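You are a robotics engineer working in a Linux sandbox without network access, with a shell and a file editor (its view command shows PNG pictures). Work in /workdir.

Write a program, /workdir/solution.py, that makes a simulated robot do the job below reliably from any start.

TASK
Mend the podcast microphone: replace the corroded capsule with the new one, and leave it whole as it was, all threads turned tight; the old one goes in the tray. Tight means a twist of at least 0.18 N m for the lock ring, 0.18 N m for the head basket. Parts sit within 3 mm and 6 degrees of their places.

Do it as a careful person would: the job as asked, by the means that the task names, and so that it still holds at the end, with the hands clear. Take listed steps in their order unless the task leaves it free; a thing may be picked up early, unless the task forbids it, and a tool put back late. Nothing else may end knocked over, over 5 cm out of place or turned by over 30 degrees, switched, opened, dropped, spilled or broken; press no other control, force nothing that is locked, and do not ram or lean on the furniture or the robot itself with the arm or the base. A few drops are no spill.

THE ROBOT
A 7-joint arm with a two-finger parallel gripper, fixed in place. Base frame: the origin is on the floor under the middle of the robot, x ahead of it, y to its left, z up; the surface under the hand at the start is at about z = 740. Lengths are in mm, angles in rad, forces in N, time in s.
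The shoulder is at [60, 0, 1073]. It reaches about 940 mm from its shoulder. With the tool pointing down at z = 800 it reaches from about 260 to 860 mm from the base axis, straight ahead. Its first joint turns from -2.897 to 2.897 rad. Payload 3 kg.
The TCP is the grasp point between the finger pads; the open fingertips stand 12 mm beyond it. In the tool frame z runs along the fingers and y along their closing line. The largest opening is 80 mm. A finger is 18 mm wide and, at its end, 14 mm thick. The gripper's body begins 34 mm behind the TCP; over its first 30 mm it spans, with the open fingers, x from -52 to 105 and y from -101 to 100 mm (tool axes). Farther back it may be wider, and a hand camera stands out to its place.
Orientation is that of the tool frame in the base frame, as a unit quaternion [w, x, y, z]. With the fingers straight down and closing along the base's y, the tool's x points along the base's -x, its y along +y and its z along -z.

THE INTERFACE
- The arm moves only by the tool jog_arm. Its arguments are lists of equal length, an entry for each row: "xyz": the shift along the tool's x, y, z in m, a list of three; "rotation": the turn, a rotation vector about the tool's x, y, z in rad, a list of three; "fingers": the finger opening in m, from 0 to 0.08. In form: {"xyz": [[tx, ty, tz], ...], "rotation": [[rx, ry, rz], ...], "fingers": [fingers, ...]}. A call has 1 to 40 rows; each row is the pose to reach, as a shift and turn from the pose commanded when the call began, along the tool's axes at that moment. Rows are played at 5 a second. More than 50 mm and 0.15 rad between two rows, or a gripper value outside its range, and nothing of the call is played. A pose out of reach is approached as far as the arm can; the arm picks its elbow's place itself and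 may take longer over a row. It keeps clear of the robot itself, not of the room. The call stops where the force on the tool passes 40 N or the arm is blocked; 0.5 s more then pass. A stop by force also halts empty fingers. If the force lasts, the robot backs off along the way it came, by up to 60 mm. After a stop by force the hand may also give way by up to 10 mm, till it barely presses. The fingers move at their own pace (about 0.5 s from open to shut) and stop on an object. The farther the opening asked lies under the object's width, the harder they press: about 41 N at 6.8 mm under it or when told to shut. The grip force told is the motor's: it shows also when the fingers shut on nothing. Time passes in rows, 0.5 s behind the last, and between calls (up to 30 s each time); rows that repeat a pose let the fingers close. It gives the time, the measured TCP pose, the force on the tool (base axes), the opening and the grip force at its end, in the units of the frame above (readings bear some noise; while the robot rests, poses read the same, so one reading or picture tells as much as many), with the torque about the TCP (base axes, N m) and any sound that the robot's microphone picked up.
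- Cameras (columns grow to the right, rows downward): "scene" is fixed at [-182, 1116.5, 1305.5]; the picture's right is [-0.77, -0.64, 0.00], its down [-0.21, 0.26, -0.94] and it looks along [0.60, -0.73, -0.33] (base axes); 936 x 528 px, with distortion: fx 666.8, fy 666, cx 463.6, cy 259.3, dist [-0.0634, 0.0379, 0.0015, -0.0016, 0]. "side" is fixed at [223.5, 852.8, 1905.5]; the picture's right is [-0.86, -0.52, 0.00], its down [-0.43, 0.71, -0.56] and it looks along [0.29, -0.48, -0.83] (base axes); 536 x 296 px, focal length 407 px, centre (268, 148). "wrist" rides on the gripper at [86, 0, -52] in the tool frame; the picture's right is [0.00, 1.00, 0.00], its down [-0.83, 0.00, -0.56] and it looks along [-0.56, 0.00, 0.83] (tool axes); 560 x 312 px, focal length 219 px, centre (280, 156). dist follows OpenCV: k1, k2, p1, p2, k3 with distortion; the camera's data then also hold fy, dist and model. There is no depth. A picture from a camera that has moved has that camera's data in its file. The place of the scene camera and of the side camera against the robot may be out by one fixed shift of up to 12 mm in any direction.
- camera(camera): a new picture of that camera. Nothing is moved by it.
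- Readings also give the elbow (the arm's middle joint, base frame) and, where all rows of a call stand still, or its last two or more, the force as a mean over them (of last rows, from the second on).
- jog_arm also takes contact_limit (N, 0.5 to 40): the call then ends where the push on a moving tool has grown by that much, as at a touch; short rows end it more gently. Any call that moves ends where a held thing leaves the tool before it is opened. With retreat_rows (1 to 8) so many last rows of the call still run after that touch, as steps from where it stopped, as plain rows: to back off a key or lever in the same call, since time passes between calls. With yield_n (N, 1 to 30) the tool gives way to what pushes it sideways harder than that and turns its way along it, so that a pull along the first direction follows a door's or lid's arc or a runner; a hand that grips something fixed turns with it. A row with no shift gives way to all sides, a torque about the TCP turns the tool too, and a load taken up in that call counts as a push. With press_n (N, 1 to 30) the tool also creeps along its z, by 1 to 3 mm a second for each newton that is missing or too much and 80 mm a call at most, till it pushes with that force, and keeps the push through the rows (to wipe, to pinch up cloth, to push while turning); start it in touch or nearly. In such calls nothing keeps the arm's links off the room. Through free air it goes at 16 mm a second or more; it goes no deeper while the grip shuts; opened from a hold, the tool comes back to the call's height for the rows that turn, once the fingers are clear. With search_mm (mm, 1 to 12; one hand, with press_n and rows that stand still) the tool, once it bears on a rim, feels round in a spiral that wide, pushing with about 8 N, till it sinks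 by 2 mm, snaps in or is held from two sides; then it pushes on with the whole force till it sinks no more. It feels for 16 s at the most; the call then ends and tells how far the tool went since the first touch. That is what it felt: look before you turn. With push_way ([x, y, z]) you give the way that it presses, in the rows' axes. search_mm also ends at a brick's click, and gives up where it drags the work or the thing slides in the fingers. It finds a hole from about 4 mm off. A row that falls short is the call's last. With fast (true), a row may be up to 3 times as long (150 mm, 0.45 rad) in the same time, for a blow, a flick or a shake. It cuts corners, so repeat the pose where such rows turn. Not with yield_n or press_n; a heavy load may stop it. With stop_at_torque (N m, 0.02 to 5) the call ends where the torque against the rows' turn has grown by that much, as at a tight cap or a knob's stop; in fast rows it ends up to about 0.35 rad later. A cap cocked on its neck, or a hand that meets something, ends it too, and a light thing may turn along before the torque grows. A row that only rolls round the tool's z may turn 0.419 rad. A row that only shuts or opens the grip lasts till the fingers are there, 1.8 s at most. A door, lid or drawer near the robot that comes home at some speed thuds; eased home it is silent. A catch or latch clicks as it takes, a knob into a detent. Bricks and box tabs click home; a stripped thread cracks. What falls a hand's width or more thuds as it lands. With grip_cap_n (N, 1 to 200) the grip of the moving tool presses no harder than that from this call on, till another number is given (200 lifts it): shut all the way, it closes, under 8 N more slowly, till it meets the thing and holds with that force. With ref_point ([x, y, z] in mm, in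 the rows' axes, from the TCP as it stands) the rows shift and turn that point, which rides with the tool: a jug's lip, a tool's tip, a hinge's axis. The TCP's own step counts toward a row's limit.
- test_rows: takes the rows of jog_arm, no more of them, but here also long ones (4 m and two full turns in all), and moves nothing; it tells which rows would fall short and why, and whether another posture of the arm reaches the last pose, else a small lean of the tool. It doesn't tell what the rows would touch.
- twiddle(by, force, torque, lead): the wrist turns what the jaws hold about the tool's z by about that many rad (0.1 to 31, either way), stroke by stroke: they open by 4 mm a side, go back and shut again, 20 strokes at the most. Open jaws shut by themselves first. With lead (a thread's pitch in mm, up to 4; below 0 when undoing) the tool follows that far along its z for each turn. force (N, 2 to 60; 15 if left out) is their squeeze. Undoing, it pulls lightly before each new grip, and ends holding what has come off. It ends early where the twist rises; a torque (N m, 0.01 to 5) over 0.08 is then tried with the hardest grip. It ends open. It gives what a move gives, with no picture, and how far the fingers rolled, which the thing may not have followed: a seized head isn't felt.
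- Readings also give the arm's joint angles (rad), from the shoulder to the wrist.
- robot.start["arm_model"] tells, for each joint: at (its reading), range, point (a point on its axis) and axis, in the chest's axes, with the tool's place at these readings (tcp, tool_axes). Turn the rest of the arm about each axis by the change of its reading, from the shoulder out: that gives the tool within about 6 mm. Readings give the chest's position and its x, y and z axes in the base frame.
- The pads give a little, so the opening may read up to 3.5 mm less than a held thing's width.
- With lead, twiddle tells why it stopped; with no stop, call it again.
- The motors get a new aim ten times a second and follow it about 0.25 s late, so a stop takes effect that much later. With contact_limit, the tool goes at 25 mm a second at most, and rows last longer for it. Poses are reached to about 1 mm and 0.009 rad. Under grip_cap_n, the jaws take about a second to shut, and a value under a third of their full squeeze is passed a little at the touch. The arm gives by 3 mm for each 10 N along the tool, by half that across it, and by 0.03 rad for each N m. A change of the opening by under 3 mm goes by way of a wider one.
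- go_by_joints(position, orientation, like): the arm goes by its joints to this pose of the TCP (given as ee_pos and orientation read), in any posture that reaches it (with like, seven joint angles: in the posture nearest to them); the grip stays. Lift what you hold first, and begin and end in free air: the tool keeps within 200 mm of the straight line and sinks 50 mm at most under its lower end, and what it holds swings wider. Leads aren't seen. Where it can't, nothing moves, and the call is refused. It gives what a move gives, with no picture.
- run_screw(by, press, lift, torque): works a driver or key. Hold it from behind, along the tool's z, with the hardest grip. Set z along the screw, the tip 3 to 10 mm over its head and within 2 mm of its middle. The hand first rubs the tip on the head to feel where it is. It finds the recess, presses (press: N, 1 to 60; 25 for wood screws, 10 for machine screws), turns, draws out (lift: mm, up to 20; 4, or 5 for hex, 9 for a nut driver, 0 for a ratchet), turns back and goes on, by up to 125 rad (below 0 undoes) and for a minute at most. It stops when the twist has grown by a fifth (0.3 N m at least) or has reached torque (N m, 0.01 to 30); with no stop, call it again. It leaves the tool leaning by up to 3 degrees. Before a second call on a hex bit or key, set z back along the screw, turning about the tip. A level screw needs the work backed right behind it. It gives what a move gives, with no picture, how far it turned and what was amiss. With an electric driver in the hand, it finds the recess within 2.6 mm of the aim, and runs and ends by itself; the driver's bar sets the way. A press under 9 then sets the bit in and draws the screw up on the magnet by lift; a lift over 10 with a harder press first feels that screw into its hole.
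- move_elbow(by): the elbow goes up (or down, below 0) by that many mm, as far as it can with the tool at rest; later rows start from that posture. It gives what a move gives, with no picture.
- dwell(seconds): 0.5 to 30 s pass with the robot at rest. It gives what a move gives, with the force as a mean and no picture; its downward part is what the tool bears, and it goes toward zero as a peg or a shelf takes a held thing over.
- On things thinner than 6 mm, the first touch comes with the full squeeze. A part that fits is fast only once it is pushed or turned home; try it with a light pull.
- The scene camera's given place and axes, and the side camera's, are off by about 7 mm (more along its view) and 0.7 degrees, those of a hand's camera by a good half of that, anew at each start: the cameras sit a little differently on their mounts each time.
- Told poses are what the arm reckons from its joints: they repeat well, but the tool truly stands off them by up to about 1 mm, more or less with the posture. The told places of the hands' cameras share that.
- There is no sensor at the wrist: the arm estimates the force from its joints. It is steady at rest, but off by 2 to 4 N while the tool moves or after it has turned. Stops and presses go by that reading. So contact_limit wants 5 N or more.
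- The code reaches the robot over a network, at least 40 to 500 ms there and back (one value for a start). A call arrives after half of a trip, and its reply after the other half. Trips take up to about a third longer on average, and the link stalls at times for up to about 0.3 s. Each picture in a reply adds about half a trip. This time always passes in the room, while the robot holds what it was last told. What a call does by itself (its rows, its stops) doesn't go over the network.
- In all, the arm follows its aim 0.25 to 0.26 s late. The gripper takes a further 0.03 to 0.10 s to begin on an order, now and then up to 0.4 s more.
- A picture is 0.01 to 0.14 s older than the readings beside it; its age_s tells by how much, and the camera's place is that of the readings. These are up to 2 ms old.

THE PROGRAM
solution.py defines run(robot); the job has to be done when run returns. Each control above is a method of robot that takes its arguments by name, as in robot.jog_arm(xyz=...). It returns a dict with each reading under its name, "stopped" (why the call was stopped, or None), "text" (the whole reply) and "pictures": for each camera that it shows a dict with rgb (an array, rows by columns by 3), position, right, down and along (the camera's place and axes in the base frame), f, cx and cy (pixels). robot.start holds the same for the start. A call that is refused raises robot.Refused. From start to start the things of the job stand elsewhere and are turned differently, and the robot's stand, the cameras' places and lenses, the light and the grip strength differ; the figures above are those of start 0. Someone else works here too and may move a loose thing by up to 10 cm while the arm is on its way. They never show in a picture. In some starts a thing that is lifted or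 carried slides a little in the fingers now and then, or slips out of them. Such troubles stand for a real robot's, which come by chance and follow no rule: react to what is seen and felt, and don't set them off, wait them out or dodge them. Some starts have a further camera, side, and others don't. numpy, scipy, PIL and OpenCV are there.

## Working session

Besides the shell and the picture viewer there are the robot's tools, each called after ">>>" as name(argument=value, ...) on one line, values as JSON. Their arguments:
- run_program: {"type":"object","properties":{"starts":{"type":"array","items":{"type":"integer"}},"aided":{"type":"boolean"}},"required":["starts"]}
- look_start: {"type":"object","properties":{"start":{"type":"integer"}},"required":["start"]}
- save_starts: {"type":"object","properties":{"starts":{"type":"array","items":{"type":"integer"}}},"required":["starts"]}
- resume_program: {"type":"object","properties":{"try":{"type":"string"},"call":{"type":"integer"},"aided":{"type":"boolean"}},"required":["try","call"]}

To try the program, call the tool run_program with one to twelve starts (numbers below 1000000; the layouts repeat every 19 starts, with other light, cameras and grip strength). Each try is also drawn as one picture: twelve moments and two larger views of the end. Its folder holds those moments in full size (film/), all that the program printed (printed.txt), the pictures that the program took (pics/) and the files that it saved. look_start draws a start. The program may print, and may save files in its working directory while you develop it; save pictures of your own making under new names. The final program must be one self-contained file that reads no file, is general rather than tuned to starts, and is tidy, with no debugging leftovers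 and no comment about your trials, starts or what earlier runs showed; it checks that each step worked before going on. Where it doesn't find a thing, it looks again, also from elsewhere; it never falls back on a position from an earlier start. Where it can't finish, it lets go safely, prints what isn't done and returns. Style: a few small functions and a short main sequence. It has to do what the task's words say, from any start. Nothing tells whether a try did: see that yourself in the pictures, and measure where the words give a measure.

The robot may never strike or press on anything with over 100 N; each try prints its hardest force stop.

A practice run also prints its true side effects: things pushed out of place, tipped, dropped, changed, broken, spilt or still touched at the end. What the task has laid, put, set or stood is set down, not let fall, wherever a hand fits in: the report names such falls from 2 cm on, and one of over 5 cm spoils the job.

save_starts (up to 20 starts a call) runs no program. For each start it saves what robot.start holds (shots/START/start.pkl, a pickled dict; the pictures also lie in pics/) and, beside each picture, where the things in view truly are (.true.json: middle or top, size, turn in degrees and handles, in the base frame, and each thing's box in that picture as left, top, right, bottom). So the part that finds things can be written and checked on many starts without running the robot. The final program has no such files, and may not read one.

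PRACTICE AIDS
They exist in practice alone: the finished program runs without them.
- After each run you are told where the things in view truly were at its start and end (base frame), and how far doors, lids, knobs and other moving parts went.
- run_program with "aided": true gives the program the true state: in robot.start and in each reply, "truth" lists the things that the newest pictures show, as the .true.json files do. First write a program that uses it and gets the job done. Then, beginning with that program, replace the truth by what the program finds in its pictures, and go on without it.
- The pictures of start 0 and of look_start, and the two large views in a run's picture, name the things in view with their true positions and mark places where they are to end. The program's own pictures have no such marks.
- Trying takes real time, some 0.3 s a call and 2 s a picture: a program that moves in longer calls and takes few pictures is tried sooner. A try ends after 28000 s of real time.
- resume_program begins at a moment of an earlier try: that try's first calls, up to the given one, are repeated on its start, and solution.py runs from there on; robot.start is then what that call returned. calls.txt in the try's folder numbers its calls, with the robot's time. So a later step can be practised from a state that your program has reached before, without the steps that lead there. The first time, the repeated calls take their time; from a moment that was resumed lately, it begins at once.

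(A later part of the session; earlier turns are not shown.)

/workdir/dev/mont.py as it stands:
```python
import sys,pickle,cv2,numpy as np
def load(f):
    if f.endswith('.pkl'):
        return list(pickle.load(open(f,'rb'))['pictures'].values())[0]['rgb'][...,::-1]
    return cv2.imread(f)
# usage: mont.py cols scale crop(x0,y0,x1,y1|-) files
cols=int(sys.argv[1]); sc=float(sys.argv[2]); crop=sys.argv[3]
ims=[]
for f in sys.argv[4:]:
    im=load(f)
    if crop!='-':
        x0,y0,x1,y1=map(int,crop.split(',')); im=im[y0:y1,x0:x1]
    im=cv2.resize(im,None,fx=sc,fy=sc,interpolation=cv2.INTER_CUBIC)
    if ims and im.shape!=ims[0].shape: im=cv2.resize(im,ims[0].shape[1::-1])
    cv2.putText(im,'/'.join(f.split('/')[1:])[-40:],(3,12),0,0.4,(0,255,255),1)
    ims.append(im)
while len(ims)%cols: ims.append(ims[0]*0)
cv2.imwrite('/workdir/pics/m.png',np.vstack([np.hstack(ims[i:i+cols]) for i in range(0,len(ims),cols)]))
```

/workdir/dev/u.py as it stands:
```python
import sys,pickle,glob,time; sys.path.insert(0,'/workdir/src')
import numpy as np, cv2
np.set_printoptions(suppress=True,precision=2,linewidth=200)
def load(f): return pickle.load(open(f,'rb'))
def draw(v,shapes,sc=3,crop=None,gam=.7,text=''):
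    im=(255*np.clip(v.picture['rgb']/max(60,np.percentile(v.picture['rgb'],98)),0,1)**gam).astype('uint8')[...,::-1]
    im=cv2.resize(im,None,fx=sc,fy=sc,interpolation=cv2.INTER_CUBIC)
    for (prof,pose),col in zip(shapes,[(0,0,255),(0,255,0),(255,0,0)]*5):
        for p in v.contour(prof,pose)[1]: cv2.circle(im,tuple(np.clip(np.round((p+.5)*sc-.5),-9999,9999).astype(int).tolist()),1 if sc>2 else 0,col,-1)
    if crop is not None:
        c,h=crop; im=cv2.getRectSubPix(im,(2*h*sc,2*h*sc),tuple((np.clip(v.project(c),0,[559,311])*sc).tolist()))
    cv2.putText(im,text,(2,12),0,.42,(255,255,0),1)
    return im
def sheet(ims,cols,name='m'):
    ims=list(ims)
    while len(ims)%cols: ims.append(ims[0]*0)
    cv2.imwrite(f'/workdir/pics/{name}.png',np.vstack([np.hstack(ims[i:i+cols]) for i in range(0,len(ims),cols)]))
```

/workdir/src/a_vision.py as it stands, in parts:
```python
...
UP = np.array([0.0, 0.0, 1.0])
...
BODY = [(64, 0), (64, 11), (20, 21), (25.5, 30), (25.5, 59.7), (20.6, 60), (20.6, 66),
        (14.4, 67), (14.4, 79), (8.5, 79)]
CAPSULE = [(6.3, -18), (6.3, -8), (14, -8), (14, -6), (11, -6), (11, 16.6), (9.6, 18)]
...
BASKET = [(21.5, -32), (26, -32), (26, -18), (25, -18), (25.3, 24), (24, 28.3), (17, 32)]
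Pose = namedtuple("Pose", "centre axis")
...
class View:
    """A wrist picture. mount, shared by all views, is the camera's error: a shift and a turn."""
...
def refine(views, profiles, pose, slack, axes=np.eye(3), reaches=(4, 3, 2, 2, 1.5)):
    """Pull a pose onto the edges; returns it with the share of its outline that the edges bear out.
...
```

>>> run_program(starts=[3,8,13,14,16,17,21,24], aided=true)

```text
start 3: the program ran to its end; ended at 81 s after 53 calls; force stops 0; side effects: dm capsule is still touched; picture: runs/015_start3/film.png
truly, at the start (base frame, mm): new capsule middle [682.0, 613.0, 772.0], turned 151.0 degrees; head basket middle [630.0, 360.0, 846.0], turned -90.0 degrees; tray top [630.0, 70.0, 758.0], turned -90.0 degrees; podcast microphone middle [630.0, 360.0, 793.0], turned -90.0 degrees; beige kit board middle [680.0, 360.0, 753.0], turned -90.0 degrees; red scrap tray middle [630.0, 70.0, 765.0], turned -90.0 degrees
truly, at the end (base frame, mm): new capsule middle [632.0, 357.0, 918.0], turned 48.0 degrees; head basket middle [630.0, 360.0, 846.0], turned -90.0 degrees; tray top [630.0, 70.0, 758.0], turned -90.0 degrees; podcast microphone middle [630.0, 360.0, 793.0], turned -90.0 degrees; beige kit board middle [680.0, 360.0, 753.0], turned -90.0 degrees; red scrap tray middle [630.0, 70.0, 765.0], turned -90.0 degrees; microphone leaflet middle [955.0, 461.0, 873.0], turned -93.0 degrees

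start 8: the program ran to its end; ended at 56 s after 36 calls; force stops 0; side effects: none; picture: runs/015_start8/film.png
truly, at the start (base frame, mm): new capsule middle [507.0, 718.0, 753.0], turned 5.0 degrees; head basket middle [530.0, 310.0, 846.0], turned -90.0 degrees; tray top [530.0, 20.0, 758.0], turned -90.0 degrees; red scrap tray middle [530.0, 20.0, 765.0], turned -90.0 degrees; podcast microphone middle [530.0, 310.0, 793.0], turned -90.0 degrees
truly, at the end (base frame, mm): new capsule middle [507.0, 718.0, 753.0], turned 5.0 degrees; head basket middle [530.0, 310.0, 846.0], turned -90.0 degrees; tray top [530.0, 20.0, 758.0], turned -90.0 degrees; yellow t-shirt middle [550.0, 844.0, 775.0], its own corners (two of the hem, then the upper outer ends) [[545.0, 763.0, 742.0], [527.0, 839.0, 741.0], [648.0, 860.0, 741.0], [477.0, 783.0, 743.0]], the middle of its top edge [602.0, 936.0, 742.0], 17% lying open; podcast microphone middle [530.0, 310.0, 793.0], turned -90.0 degrees; beige kit board middle [580.0, 310.0, 753.0], turned -90.0 degrees; grey kit board middle [690.0, 515.0, 578.0], turned -90.0 degrees; microphone leaflet middle [856.0, 337.0, 873.0], turned -87.0 degrees

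start 13: the program ran to its end; ended at 83 s after 51 calls; force stops 0; side effects: dm capsule is still touched; picture: runs/015_start13/film.png
truly, at the start (base frame, mm): new capsule middle [252.0, 699.0, 772.0], turned -9.0 degrees; head basket middle [545.0, 488.0, 846.0], turned -45.0 degrees; tray top [750.0, 283.0, 758.0], turned -45.0 degrees
truly, at the end (base frame, mm): new capsule middle [545.0, 488.0, 918.0], turned -128.0 degrees; head basket middle [545.0, 488.0, 846.0], turned -45.0 degrees; tray top [750.0, 283.0, 758.0], turned -45.0 degrees; podcast microphone middle [545.0, 488.0, 793.0], turned -45.0 degrees; beige kit board middle [580.0, 523.0, 753.0], turned -45.0 degrees; red scrap tray middle [750.0, 283.0, 765.0], turned -45.0 degrees; microphone leaflet middle [779.0, 734.0, 873.0], turned -42.0 degrees

start 14: the program ran to its end; ended at 75 s after 52 calls; force stops 0; side effects: none; picture: runs/015_start14/film.png
truly, at the start (base frame, mm): new capsule middle [541.0, 563.0, 772.0], turned 12.0 degrees; head basket middle [530.0, 210.0, 846.0], turned -90.0 degrees; tray top [530.0, -80.0, 758.0], turned -90.0 degrees; podcast microphone middle [530.0, 210.0, 793.0], turned -90.0 degrees; beige kit board middle [580.0, 210.0, 753.0], turned -90.0 degrees; red scrap tray middle [530.0, -80.0, 765.0], turned -90.0 degrees
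truly, at the end (base frame, mm): new capsule middle [608.0, 536.0, 767.0], turned 79.0 degrees; head basket middle [530.0, 210.0, 846.0], turned -90.0 degrees; tray top [530.0, -80.0, 758.0], turned -90.0 degrees; podcast microphone middle [530.0, 210.0, 793.0], turned -90.0 degrees; beige kit board middle [580.0, 210.0, 753.0], turned -90.0 degrees; red scrap tray middle [530.0, -80.0, 765.0], turned -90.0 degrees; microphone leaflet middle [869.0, 148.0, 873.0], turned -93.0 degrees

start 16: the program ran to its end; ended at 52 s after 36 calls; force stops 0; side effects: none; picture: runs/015_start16/film.png
truly, at the start (base frame, mm): new capsule middle [340.0, 727.0, 753.0], turned 50.0 degrees; head basket middle [615.0, 417.0, 846.0], turned -45.0 degrees; tray top [820.0, 212.0, 758.0], turned -45.0 degrees; podcast microphone middle [615.0, 417.0, 793.0], turned -45.0 degrees; beige kit board middle [651.0, 452.0, 753.0], turned -45.0 degrees; red scrap tray middle [820.0, 212.0, 765.0], turned -45.0 degrees
truly, at the end (base frame, mm): new capsule middle [340.0, 727.0, 753.0], turned 50.0 degrees; head basket middle [615.0, 417.0, 846.0], turned -45.0 degrees; tray top [820.0, 212.0, 758.0], turned -45.0 degrees; yellow t-shirt middle [252.0, 809.0, 775.0], its own corners (two of the hem, then the upper outer ends) [[306.0, 749.0, 742.0], [239.0, 789.0, 741.0], [310.0, 890.0, 741.0], [243.0, 714.0, 743.0]], the middle of its top edge [224.0, 911.0, 742.0], 17% lying open; podcast microphone middle [615.0, 417.0, 793.0], turned -45.0 degrees; grey kit board middle [584.0, 675.0, 578.0], turned -45.0 degrees; beige kit board middle [651.0, 452.0, 753.0], turned -45.0 degrees

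start 17: the program ran to its end; ended at 82 s after 53 calls; force stops 0; side effects: dm capsule is still touched; picture: runs/015_start17/film.png
truly, at the start (base frame, mm): new capsule middle [735.0, 577.0, 772.0], turned 38.0 degrees; head basket middle [680.0, 210.0, 846.0], turned -90.0 degrees; tray top [680.0, -80.0, 758.0], turned -90.0 degrees
truly, at the end (base frame, mm): new capsule middle [684.0, 198.0, 919.0], turned -58.0 degrees; head basket middle [680.0, 210.0, 846.0], turned -90.0 degrees; tray top [680.0, -80.0, 758.0], turned -90.0 degrees; podcast microphone middle [680.0, 210.0, 793.0], turned -90.0 degrees; beige kit board middle [730.0, 210.0, 753.0], turned -90.0 degrees; red scrap tray middle [680.0, -80.0, 765.0], turned -90.0 degrees; microphone leaflet middle [1001.0, 267.0, 873.0], turned -88.0 degrees

start 21: the program ran to its end; ended at 79 s after 51 calls; force stops 0; side effects: dm capsule is still touched; picture: runs/015_start21/film.png
truly, at the start (base frame, mm): new capsule middle [736.0, 451.0, 772.0], turned 52.0 degrees; head basket middle [680.0, 310.0, 846.0], turned -90.0 degrees; tray top [680.0, 20.0, 758.0], turned -90.0 degrees; podcast microphone middle [680.0, 310.0, 793.0], turned -90.0 degrees
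truly, at the end (base frame, mm): new capsule middle [681.0, 310.0, 917.0], turned -48.0 degrees; head basket middle [680.0, 310.0, 846.0], turned -90.0 degrees; tray top [680.0, 20.0, 758.0], turned -90.0 degrees; podcast microphone middle [680.0, 310.0, 793.0], turned -90.0 degrees; beige kit board middle [730.0, 310.0, 753.0], turned -90.0 degrees; microphone leaflet middle [1001.0, 314.0, 873.0], turned -89.0 degrees; red scrap tray middle [680.0, 20.0, 765.0], turned -90.0 degrees

start 24: the program ran to its end; ended at 93 s after 52 calls; force stops 0; side effects: dm capsule is still touched; picture: runs/015_start24/film.png
truly, at the start (base frame, mm): new capsule middle [550.0, 641.0, 772.0], turned -80.0 degrees; head basket middle [530.0, 310.0, 846.0], turned -90.0 degrees; tray top [530.0, 20.0, 758.0], turned -90.0 degrees; podcast microphone middle [530.0, 310.0, 793.0], turned -90.0 degrees
truly, at the end (base frame, mm): new capsule middle [530.0, 310.0, 918.0], turned 170.0 degrees; head basket middle [530.0, 310.0, 846.0], turned -90.0 degrees; tray top [530.0, 20.0, 758.0], turned -90.0 degrees; podcast microphone middle [530.0, 310.0, 793.0], turned -90.0 degrees; beige kit board middle [580.0, 310.0, 753.0], turned -90.0 degrees; red scrap tray middle [530.0, 20.0, 765.0], turned -90.0 degrees; microphone leaflet middle [873.0, 294.0, 873.0], turned -91.0 degrees
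```

```bash
cd /workdir; cat runs/015_start17/log.txt; for s in 3 13 14 21 24; do echo; tail -7 runs/015_start$s/log.txt; done; grep cal runs/015_start14/log.txt; cd dev; python3 - <<'E'
from u import *
for f in sorted(glob.glob('../runs/015_start14/p*.pkl')):
    r=load(f); t=r['T']['new capsule']; print(f[-16:],r['last']['time_s'],r['last']['ee_pos'],t['centre'],t['tilt'])
E
cd ..; python3 dev/mont.py 3 1 - runs/015_start8/p00[1356]*.pkl runs/015_start8/p009*.pkl runs/015_start8/p01*.pkl runs/015_start17/p019*.pkl runs/015_start17/p022*.pkl
```

```text
sweep 1.9 [ 410.8  191.7 1080.1] [ 0.5 -0. ] [0.787, -0.48, -0.265, 2.515, -0.133, 1.091, 0.11] [22.0, -67.9, 1389.9] False None
cal 5.5 [680.  209.5 925.1] [-1.17 -0.  ] [0.658, 0.51, -0.372, 1.784, 0.225, 0.89, 1.36] [254.1, 111.9, 1311.1] False None
cal 7.6 [651.7 276.8 926. ] [-1.17 -0.6 ] [1.08, 0.635, -0.599, 1.723, -0.302, 0.997, 1.915] [215.1, 192.0, 1287.0] False None
cal 11.2 [679.7 208.9 926.3] [0.32 0.01] [0.374, 0.48, -0.054, 1.782, 0.035, 0.888, -0.021] [265.9, 75.8, 1315.0] False None
cal 14.8 [659.4 266.8 926.3] [-4.36  0.5 ] [0.51, 0.543, 0.03, 1.696, -0.588, 1.077, -1.059] [262.9, 116.1, 1301.2] False None
cal 17.9 [705.3 142.5 925.3] [-4.36 -0.6 ] [-0.241, 0.641, 0.389, 1.618, 0.391, 1.121, -2.039] [310.0, -28.9, 1281.1] False None
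cal 19.9 [680.1 210.4 926.2] [-4.36 -0.  ] [0.148, 0.489, 0.199, 1.784, -0.119, 0.883, -1.525] [274.9, 48.9, 1314.0] False None
cal 23.3 [680.3 209.7 925.5] [-2.86 -0.  ] [-0.08, 0.527, 0.459, 1.78, -0.293, 0.902, -2.918] [285.1, 18.8, 1309.1] False None
survey 30.8 [ 445.1 -107.6 1060.5] [-0.27 -0.  ] [-0.459, -0.449, 0.178, 2.552, 0.087, 1.031, -0.072] [9.0, 41.1, 1392.9] False None
survey 33.0 [ 439.1  128.4 1059.3] [0.33 0.01] [-0.096, -0.469, 0.398, 2.541, 0.202, 1.056, -0.166] [-12.0, 39.1, 1389.1] False None
survey 35.5 [ 299.6  319.5 1060. ] [ 0.93 -0.  ] [0.26, -0.545, 0.621, 2.543, 0.349, 1.082, -0.286] [-55.0, 19.1, 1377.9] False None
survey 38.0 [ 482.   505.8 1019.6] [0.87 0.  ] [0.278, 0.475, 0.709, 1.676, -0.34, 1.115, 0.208] [237.9, 105.8, 1325.1] False None
survey 40.4 [ 631.6  332.3 1020.2] [ 0.53 -0.  ] [0.019, 0.454, 0.599, 1.665, -0.279, 1.11, 0.169] [259.1, 50.1, 1327.0] False None
survey 42.8 [ 709.4  115.9 1019.1] [ 0.18 -0.  ] [-0.199, 0.415, 0.436, 1.679, -0.194, 1.091, 0.117] [258.8, -5.0, 1332.1] False None
survey 45.0 [ 709.5 -113.7 1019.7] [-0.17  0.  ] [-0.443, 0.398, 0.311, 1.681, -0.129, 1.086, 0.08] [247.0, -61.0, 1334.0] False None
look 50.8 [582.7 591.2 949.7] [-0.1 -0.3] [0.656, 0.852, 0.367, 1.19, -0.616, 1.038, 1.274] [269.9, 200.1, 1222.9] False None
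look 54.4 [725.1 423.6 949.8] [ 1.51 -0.3 ] [-0.014, 1.021, 0.874, 1.192, -0.539, 1.025, -0.77] [357.9, 58.9, 1193.1] False None
high 61.2 [732.9 574.5 920.5] [-2.44  0.7 ] [0.215, 1.307, 0.955, 0.977, -1.326, 0.606, -2.618] [356.0, 133.2, 1108.7] False None
hover 63.9 [732.4 574.7 827. ] [-2.44  0.7 ] [0.295, 1.471, 0.869, 0.834, -1.342, 0.494, -2.627] [348.1, 152.9, 1051.1] False None
at 68.2 [732.1 575.1 781.1] [-2.43  0.7 ] [0.365, 1.599, 0.866, 0.674, -1.3, 0.457, -2.705] [330.9, 170.9, 1011.1] False None
Hand(tcp=array([732.55157904, 574.90700083, 781.82421094]), yaw=np.float64(3.848887758862107), lean=np.float64(0.7000000000000001))
20.5
held 73.5 [733.3 575.1 922.1] [-2.43  0.69] [0.216, 1.307, 0.955, 0.972, -1.312, 0.606, -2.637] [355.9, 134.1, 1109.1] False None
over 81.6 [680.5 209.9 928.9] [-4.38  0.7 ] [-0.045, 0.684, 0.679, 1.655, -1.115, 1.391, -0.853] [312.1, 39.9, 1277.0] False None

high 62.2 [680.2 611.3 922. ] [-2.36  0.5 ] [0.314, 1.29, 0.991, 0.922, -1.162, 0.843, -2.758] [339.2, 162.8, 1116.9] False None
hover 63.9 [680.7 611.1 827.4] [-2.36  0.5 ] [0.38, 1.438, 0.904, 0.819, -1.182, 0.731, -2.763] [333.0, 178.9, 1064.0] False None
at 68.4 [680.1 611.3 782.3] [-2.36  0.5 ] [0.442, 1.541, 0.881, 0.693, -1.164, 0.696, -2.808] [320.1, 192.9, 1029.9] False None
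Hand(tcp=array([680.29307548, 611.31695815, 782.38791281]), yaw=np.float64(3.9199458286747233), lean=np.float64(0.5))
21.1
held 73.6 [680.8 611.4 922.4] [-2.36  0.49] [0.321, 1.292, 0.986, 0.911, -1.155, 0.85, -2.763] [338.0, 165.0, 1117.0] False None
over 80.4 [629.2 359.5 928.8] [-4.15  0.5 ] [0.082, 0.737, 0.773, 1.597, -1.037, 1.316, -0.929] [310.1, 78.0, 1267.0] False None

high 62.7 [252.2 699.2 923.2] [-1.84 -0.01] [0.632, 1.004, 1.011, 1.363, -0.848, 1.237, -2.745] [252.9, 228.0, 1205.9] False None
hover 65.5 [251.7 699.2 828. ] [-1.84  0.  ] [0.674, 1.114, 0.908, 1.381, -0.927, 1.093, -2.709] [257.9, 242.1, 1167.0] False None
at 67.9 [252.1 699.4 782.7] [-1.84  0.  ] [0.691, 1.197, 0.883, 1.347, -0.972, 1.047, -2.705] [261.1, 249.1, 1138.9] False None
Hand(tcp=array([252., 699., 783.]), yaw=np.float64(4.444225581582223), lean=np.float64(0.0))
21.1
held 74.2 [252.2 698.1 922.7] [-1.84 -0.  ] [0.625, 1.005, 1.018, 1.372, -0.862, 1.239, -2.737] [254.0, 227.0, 1205.8] False None
over 82.6 [545.3 487.7 928.6] [-3.93 -0.  ] [0.209, 0.714, 0.723, 1.597, -0.527, 1.04, -1.269] [297.1, 106.0, 1270.8] False None

high 56.5 [541.8 563.  923.2] [-2.27 -0.  ] [0.435, 0.871, 0.634, 1.292, -0.525, 1.148, -2.899] [297.8, 164.0, 1224.9] False None
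hover 58.9 [541.1 563.3 828.5] [-2.28  0.  ] [0.461, 1.004, 0.578, 1.306, -0.579, 1.0, -2.864] [311.8, 175.0, 1185.1] False None
at 62.0 [541.4 562.9 782.6] [-2.28  0.  ] [0.48, 1.082, 0.548, 1.278, -0.606, 0.944, -2.857] [316.9, 182.1, 1159.2] False None
Hand(tcp=array([541., 563., 783.]), yaw=np.float64(4.005373956313397), lean=np.float64(0.0))
0.0
held 66.8 [541.  562.3 923.4] [-2.28  0.  ] [0.428, 0.864, 0.635, 1.307, -0.524, 1.134, -2.889] [297.9, 162.1, 1228.0] False None
over 74.6 [530.8 209.7 929.3] [-4.29  0.  ] [0.024, 0.12, 0.393, 2.334, -0.075, 0.695, -1.518] [172.9, 34.1, 1376.9] False None

high 61.1 [735.1 451.  923.1] [-2.55  0.09] [0.201, 1.248, 0.981, 0.791, -0.944, 1.328, -2.887] [353.9, 130.1, 1129.9] False None
hover 65.2 [736.  450.1 828.2] [-2.55  0.1 ] [0.206, 1.356, 0.909, 0.815, -0.965, 1.175, -2.873] [359.9, 129.2, 1090.9] False None
at 67.5 [735.3 451.  783. ] [-2.56  0.1 ] [0.251, 1.44, 0.873, 0.738, -0.967, 1.134, -2.885] [354.0, 140.9, 1061.9] False None
Hand(tcp=array([735.58476241, 450.72297019, 782.97502083]), yaw=np.float64(3.7299365540524363), lean=np.float64(0.1))
21.1
held 72.8 [735.2 450.9 922.3] [-2.55  0.1 ] [0.195, 1.239, 0.972, 0.808, -0.941, 1.316, -2.876] [355.1, 127.9, 1131.9] False None
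over 79.0 [681.1 310.2 928.9] [-4.25  0.1 ] [-0.18, 0.813, 0.876, 1.543, -0.777, 1.154, -1.136] [333.0, 15.0, 1252.0] False None

high 68.0 [549.3 639.9 922.1] [-2.22  0.1 ] [0.548, 1.136, 0.78, 0.901, -0.742, 1.232, -2.901] [295.1, 212.1, 1153.1] False None
hover 72.5 [549.8 640.  828.2] [-2.22  0.1 ] [0.569, 1.26, 0.721, 0.897, -0.768, 1.101, -2.892] [299.9, 217.8, 1111.1] False None
at 77.8 [549.5 640.9 782.7] [-2.22  0.09] [0.606, 1.351, 0.693, 0.824, -0.773, 1.065, -2.906] [295.0, 227.1, 1080.1] False None
Hand(tcp=array([549.69695776, 640.60334753, 782.97502083]), yaw=np.float64(4.059988309836069), lean=np.float64(0.1))
21.4
held 84.9 [549.4 640.1 923.9] [-2.23  0.1 ] [0.555, 1.115, 0.744, 0.918, -0.707, 1.21, -2.896] [294.0, 211.0, 1158.1] False None
over 92.3 [529.8 309.9 928.7] [-4.13  0.1 ] [0.014, 0.284, 0.602, 2.15, -0.374, 0.789, -1.283] [213.0, 48.9, 1357.1] False None
cal 5.1 [529.1 209.5 925.6] [-1.08 -0.01] [0.396, 0.117, 0.026, 2.335, -0.012, 0.695, 1.51] [169.0, 48.1, 1376.9] False None
cal 7.3 [496.3 273.6 926.4] [-1.08 -0.6 ] [1.688, 0.353, -0.995, 2.255, -0.389, 0.859, 2.066] [111.0, 158.2, 1353.9] False None
cal 10.7 [529.7 210.2 926.4] [0.42 0.  ] [1.117, 0.154, -0.693, 2.332, 0.157, 0.7, -0.112] [155.9, 76.9, 1375.9] False None
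cal 14.2 [504.4 264.  925.5] [-4.26  0.5 ] [1.216, 0.222, -0.562, 2.246, -0.49, 0.881, -1.018] [148.9, 113.9, 1365.8] False None
cal 16.9 [560.3 144.9 926.1] [-4.27 -0.6 ] [0.637, 0.283, -0.541, 2.15, 0.794, 1.14, -2.41] [211.0, 58.1, 1357.0] False None
cal 18.8 [530.7 210.3 925.9] [-4.26 -0.  ] [0.969, 0.141, -0.548, 2.328, 0.119, 0.698, -1.686] [160.1, 70.1, 1376.1] False None
cal 22.1 [529.8 209.7 926.4] [-2.76  0.  ] [0.798, 0.124, -0.377, 2.337, 0.065, 0.688, -3.145] [162.0, 61.0, 1377.0] False None
4/p001_sweep.pkl 1.6 [411.2, 192.0, 1079.5] [541.0, 563.0, 772.0] 0
t14/p002_cal.pkl 5.1 [529.1, 209.5, 925.6] [541.0, 563.0, 772.0] 0
t14/p003_cal.pkl 7.3 [496.3, 273.6, 926.4] [541.0, 563.0, 772.0] 0
t14/p004_cal.pkl 10.7 [529.7, 210.2, 926.4] [541.0, 563.0, 772.0] 0
t14/p005_cal.pkl 14.2 [504.4, 264.0, 925.5] [541.0, 563.0, 772.0] 0
t14/p006_cal.pkl 16.9 [560.3, 144.9, 926.1] [541.0, 563.0, 772.0] 0
t14/p007_cal.pkl 18.8 [530.7, 210.3, 925.9] [541.0, 563.0, 772.0] 0
t14/p008_cal.pkl 22.1 [529.8, 209.7, 926.4] [541.0, 563.0, 772.0] 0
/p009_survey.pkl 29.3 [453.6, -71.1, 1060.7] [541.0, 563.0, 772.0] 0
/p010_survey.pkl 31.4 [425.7, 163.7, 1059.5] [541.0, 563.0, 772.0] 0
/p011_survey.pkl 33.6 [267.3, 339.1, 1059.0] [541.0, 563.0, 772.0] 0
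/p012_survey.pkl 35.9 [434.1, 544.2, 1020.7] [541.0, 563.0, 772.0] 0
/p013_survey.pkl 38.0 [597.2, 382.9, 1020.9] [541.0, 563.0, 772.0] 0
/p014_survey.pkl 40.0 [695.9, 176.1, 1020.4] [541.0, 563.0, 772.0] 0
/p015_survey.pkl 42.1 [718.0, -52.5, 1020.4] [541.0, 563.0, 772.0] 0
14/p016_look.pkl 47.4 [491.7, 559.6, 921.5] [541.0, 563.0, 772.0] 0
14/p017_look.pkl 50.8 [546.1, 513.8, 920.9] [541.0, 563.0, 772.0] 0
14/p018_high.pkl 56.5 [541.8, 563.0, 923.2] [541.0, 563.0, 772.0] 0
4/p019_hover.pkl 58.9 [541.1, 563.3, 828.5] [608.0, 536.0, 767.0] 97
rt14/p020_at.pkl 62.0 [541.4, 562.9, 782.6] [608.0, 536.0, 767.0] 97
14/p021_held.pkl 66.8 [541.0, 562.3, 923.4] [608.0, 536.0, 767.0] 97
14/p022_over.pkl 74.6 [530.8, 209.7, 929.3] [608.0, 536.0, 767.0] 97
```

View /workdir/pics/m.png

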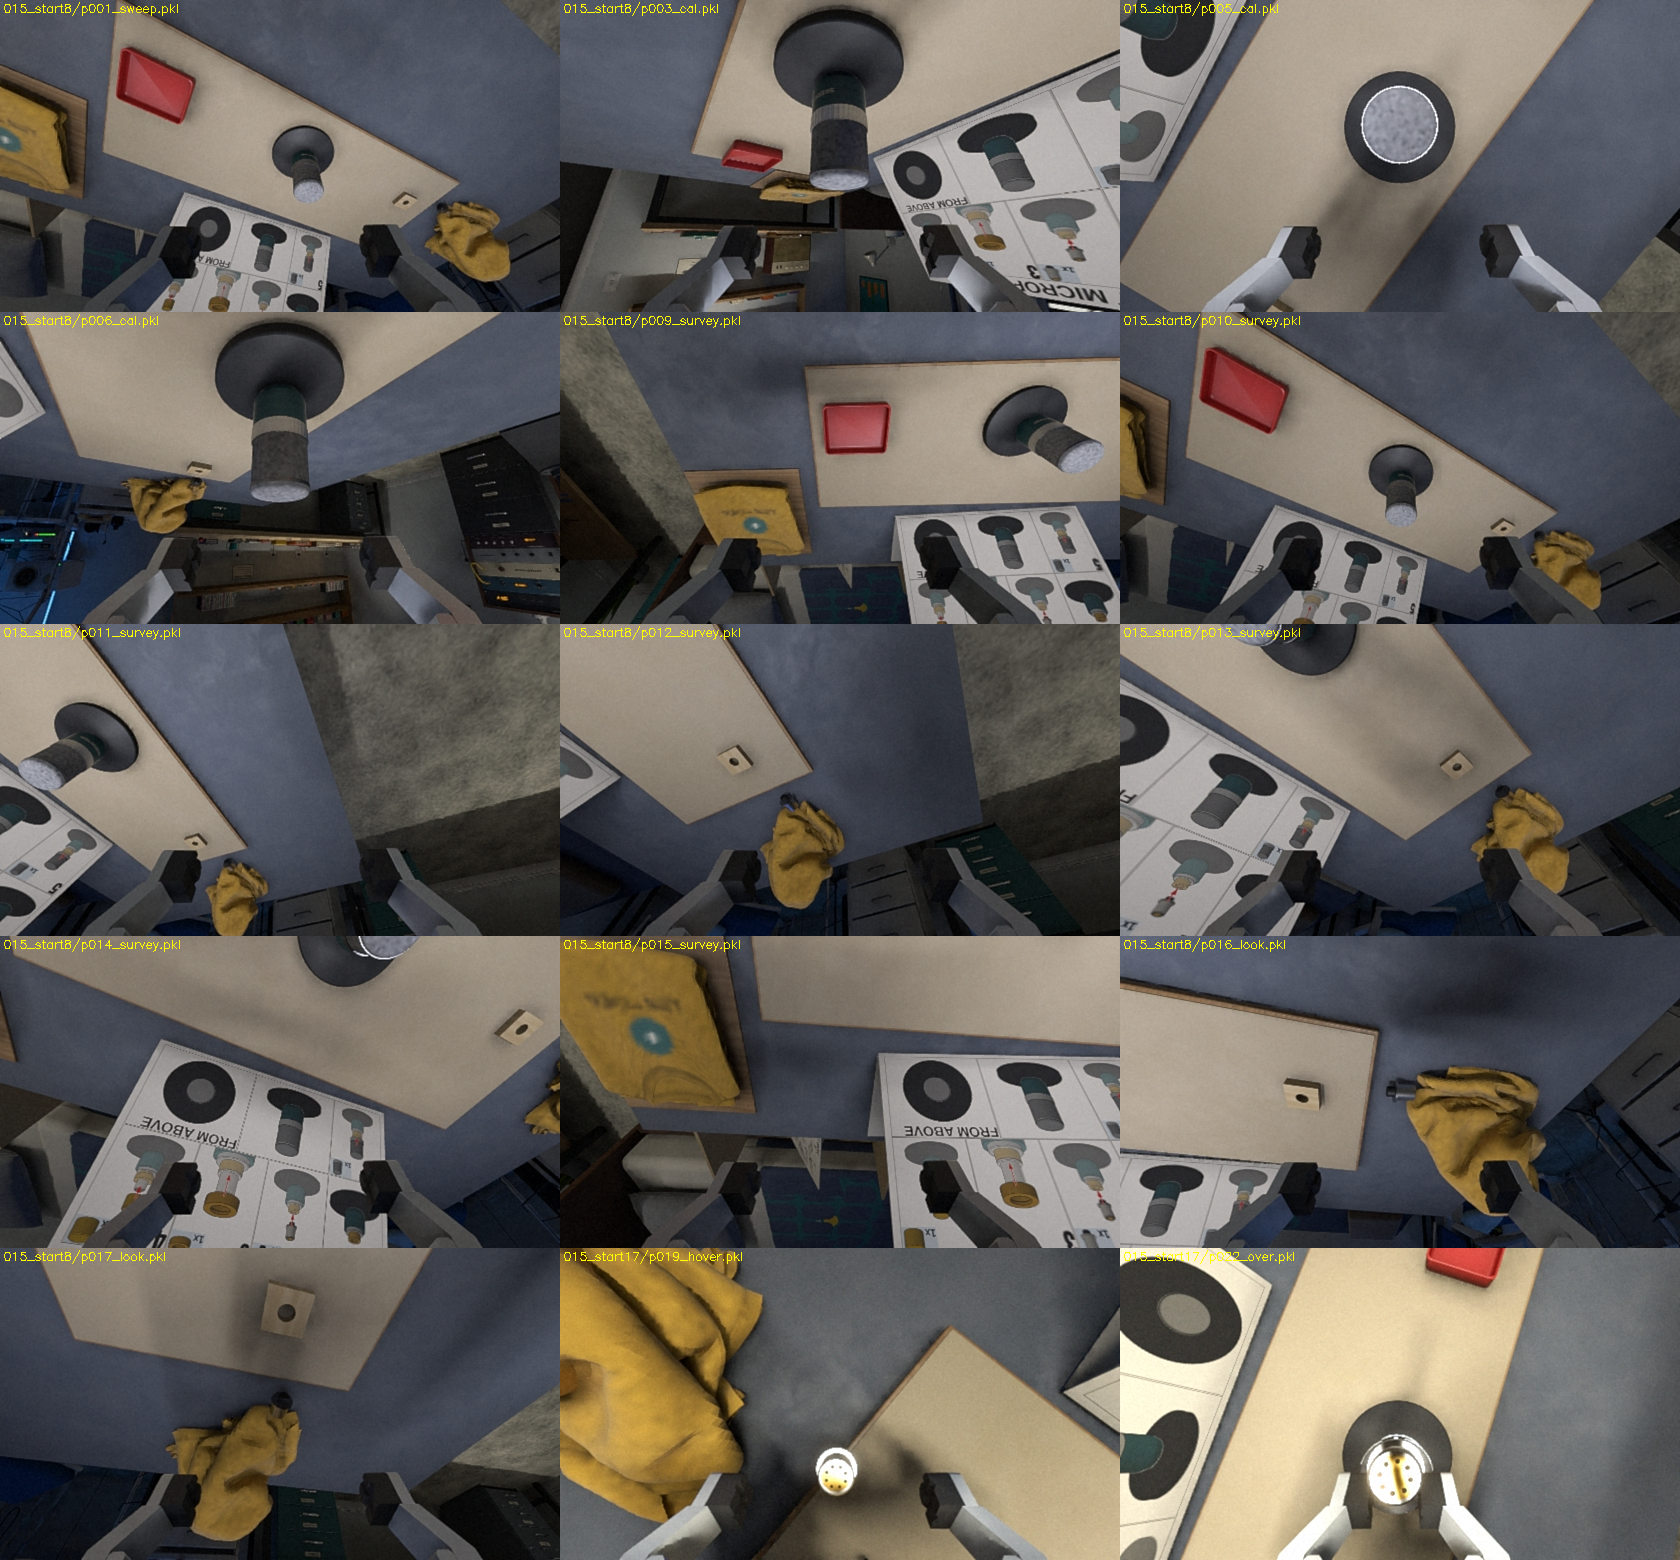

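```bash
cd /workdir/dev; cat > t4.py <<'E'
from u import *
from a_vision import *
shape=[np.array(BODY,float),np.array(BASKET,float)+[0,92]]
cap=[np.array(CAPSULE,float)]
ims=[]; M={}
for d in sorted(glob.glob('../runs/015_*'))+sorted(glob.glob('../runs/009_*')):
    mount=np.zeros(6); rs=[load(f) for f in sorted(glob.glob(d+'/p*_cal.pkl'))]
    tr=np.r_[rs[0]['T']['head basket']['centre'][:2],754.]
    vs=[View(r['pictures']['wrist'],mount) for r in rs]
    new='015' in d
    p,s=refine(vs,shape,Pose(tr+np.array([5,-5,-6])*new,UP),[20,20,20*new,0,0,0,4,4,4,.01,.01,.01],reaches=(14,12,8,5,3,2,2,1.5))
    print(d,p.centre-tr,round(s,2),mount[:3],np.degrees(mount[3:]),[round(float(np.linalg.norm(refine([v],shape,p,[3,3,0,0,0,0])[0].centre-p.centre)),1) for v in vs])
    M[d.split('/')[-1]]=mount
    if new:
      for f in sorted(glob.glob(d+'/p*')):
        if f.endswith(('look.pkl','hover.pkl','_over.pkl')):
            r=load(f); t=r['T']['new capsule']; v=View(r['pictures']['wrist'],mount); c=np.array(t['centre'])
            ims.append(draw(v,[],3,(c,45),text=f[12:]+' %d'%t['tilt']))
sheet(ims,6); pickle.dump(M,open('mounts.pkl','wb'))
for f in sorted(glob.glob('../runs/015_start17/p*.pkl'))[-5:]:
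    r=load(f); t=r['T']['new capsule']; print(f[-16:],r['last']['time_s'],r['last']['ee_pos'],t['centre'],t['tilt'])
E
python3 t4.py
```

```text
../runs/015_start13 [-0.73  0.15 -0.21] 0.65 [ 1.47  2.3  -8.77] [0.08 0.13 0.48] [0.2, 0.1, 0.2, 0.3, 0.5, 0.1, 0.1]
../runs/015_start14 [-0.23  0.14  0.56] 0.62 [-2.67  2.42  5.07] [0.03 0.28 0.15] [0.1, 0.2, 0.2, 0.3, 0.2, 0.1, 0.1]
../runs/015_start16 [-0.39  0.45  0.86] 0.66 [-4.25  0.84 -1.88] [ 0.19 -0.1   0.43] [0.3, 0.2, 0.2, 0.3, 0.1, 0.1, 0.1]
../runs/015_start17 [0.46 0.11 0.85] 0.6 [ 1.44  0.13 -1.87] [ 0.06  0.26 -0.16] [0.3, 0.4, 0.2, 0.2, 0.3, 0.2, 0.1]
../runs/015_start21 [-0.2  -0.95  0.59] 0.59 [7.77 4.72 1.08] [-0.01  0.36 -0.22] [0.2, 0.5, 0.2, 0.1, 0.6, 0.1, 0.3]
../runs/015_start24 [-0.43  0.29  0.06] 0.63 [-3.54  5.44 -3.39] [-0.56  0.12 -0.03] [0.1, 0.1, 0.2, 0.4, 0.3, 0.1, 0.1]
../runs/015_start3 [-0.82  1.58  0.75] 0.61 [ 0.41 -1.56  1.91] [-0.   -0.05  0.32] [0.1, 0.9, 0.1, 0.3, 0.6, 0.1, 0.2]
../runs/015_start8 [-0.34  0.3   0.55] 0.63 [ 0.64 -2.59 -7.67] [-0.43 -0.05  0.44] [0.1, 0.0, 0.2, 0.2, 0.4, 0.1, 0.0]
../runs/009_start1 [ 0.57 -1.17  0.  ] 0.63 [-1.37 -0.69 -0.4 ] [-0.4   0.65  0.49] [0.1, 0.1, 0.0, 0.1]
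../runs/009_start10 [-0.72  0.62  0.  ] 0.57 [-2.51 -2.24 -4.36] [0.05 0.12 0.17] [0.1, 0.1, 0.3, 0.1]
../runs/009_start11 [ 0.33 -0.27  0.  ] 0.65 [-2.23 -3.11 10.74] [0.22 0.05 0.16] [0.1, 0.1, 0.2, 0.2]
../runs/009_start12 [-0.2  -0.51  0.  ] 0.61 [ 2.47  1.24 -6.61] [0.33 0.36 0.16] [0.1, 0.2, 0.2, 0.1]
../runs/009_start4 [-0.12 -0.57  0.  ] 0.62 [-2.04 -1.17 -4.58] [-0.04  0.19  0.2 ] [0.0, 0.1, 0.1, 0.0]
../runs/009_start6 [-0.13  0.11  0.  ] 0.65 [ 1.48  1.99 -1.16] [-0.04  0.08 -0.  ] [0.0, 0.1, 0.1, 0.1]
../runs/009_start7 [0.18 0.44 0.  ] 0.62 [-4.14 -1.17 -4.47] [-0.23 -0.    0.15] [0.2, 0.1, 0.1, 0.1]
../runs/009_start9 [ 0.01 -0.3   0.  ] 0.59 [ 0.04  1.39 -5.65] [0.03 0.46 0.29] [0.2, 0.1, 0.1, 0.2]
17/p018_high.pkl 61.2 [732.9, 574.5, 920.5] [735.0, 577.0, 772.0] 0
7/p019_hover.pkl 63.9 [732.4, 574.7, 827.0] [735.0, 577.0, 772.0] 0
rt17/p020_at.pkl 68.2 [732.1, 575.1, 781.1] [735.0, 577.0, 772.0] 0
17/p021_held.pkl 73.5 [733.3, 575.1, 922.1] [743.0, 583.0, 913.0] 1
17/p022_over.pkl 81.6 [680.5, 209.9, 928.9] [684.0, 198.0, 919.0] 3
```

View /workdir/pics/m.png

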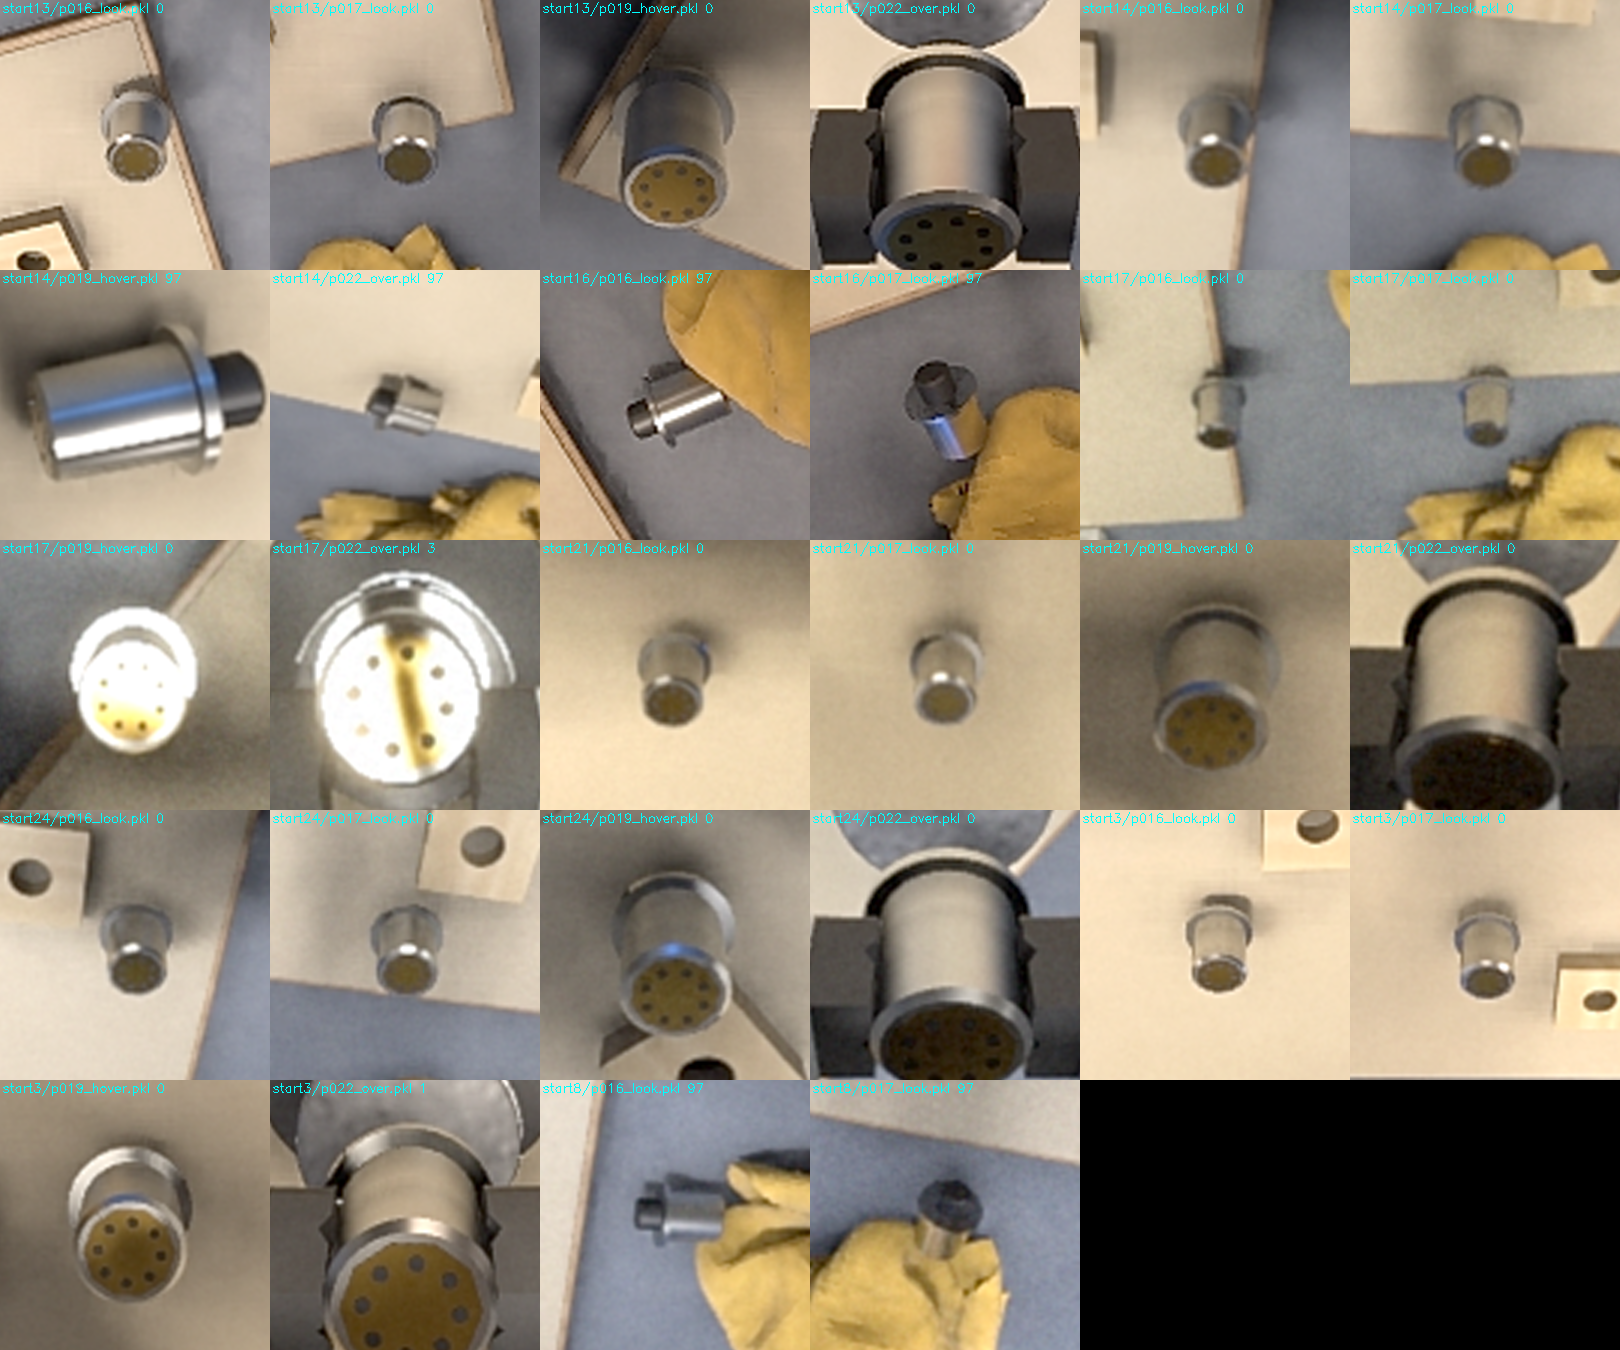

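```bash
cd /workdir/dev; python3 - <<'E'
from u import *
ims=[]
for f in ['015_start8/p005_cal','015_start17/p019_hover','015_start17/p020_at','015_start3/p019_hover','015_start17/p021_held','015_start3/p021_held']:
    im=load(f'../runs/{f}.pkl')['pictures']['wrist']['rgb']
    im=(255*(im/255)**.45).astype('uint8')[180:290,150:410,::-1]
    ims.append(cv2.resize(im,None,fx=3.6,fy=3.6,interpolation=cv2.INTER_CUBIC))
sheet(ims,2)
E
grep -n -i -E "sound|slid" ../runs/015_start17/calls.txt | head; tail -12 ../runs/015_start17/calls.txt | cut -c1-200
```

```text
42 64.0 s camera
43 66.1 s jog_arm
44 67.2 s jog_arm
45 68.2 s jog_arm
46 68.3 s camera
47 70.2 s jog_arm
48 73.5 s jog_arm
49 73.6 s camera
50 79.6 s jog_arm
51 80.6 s jog_arm
52 81.6 s jog_arm
53 81.8 s camera
```

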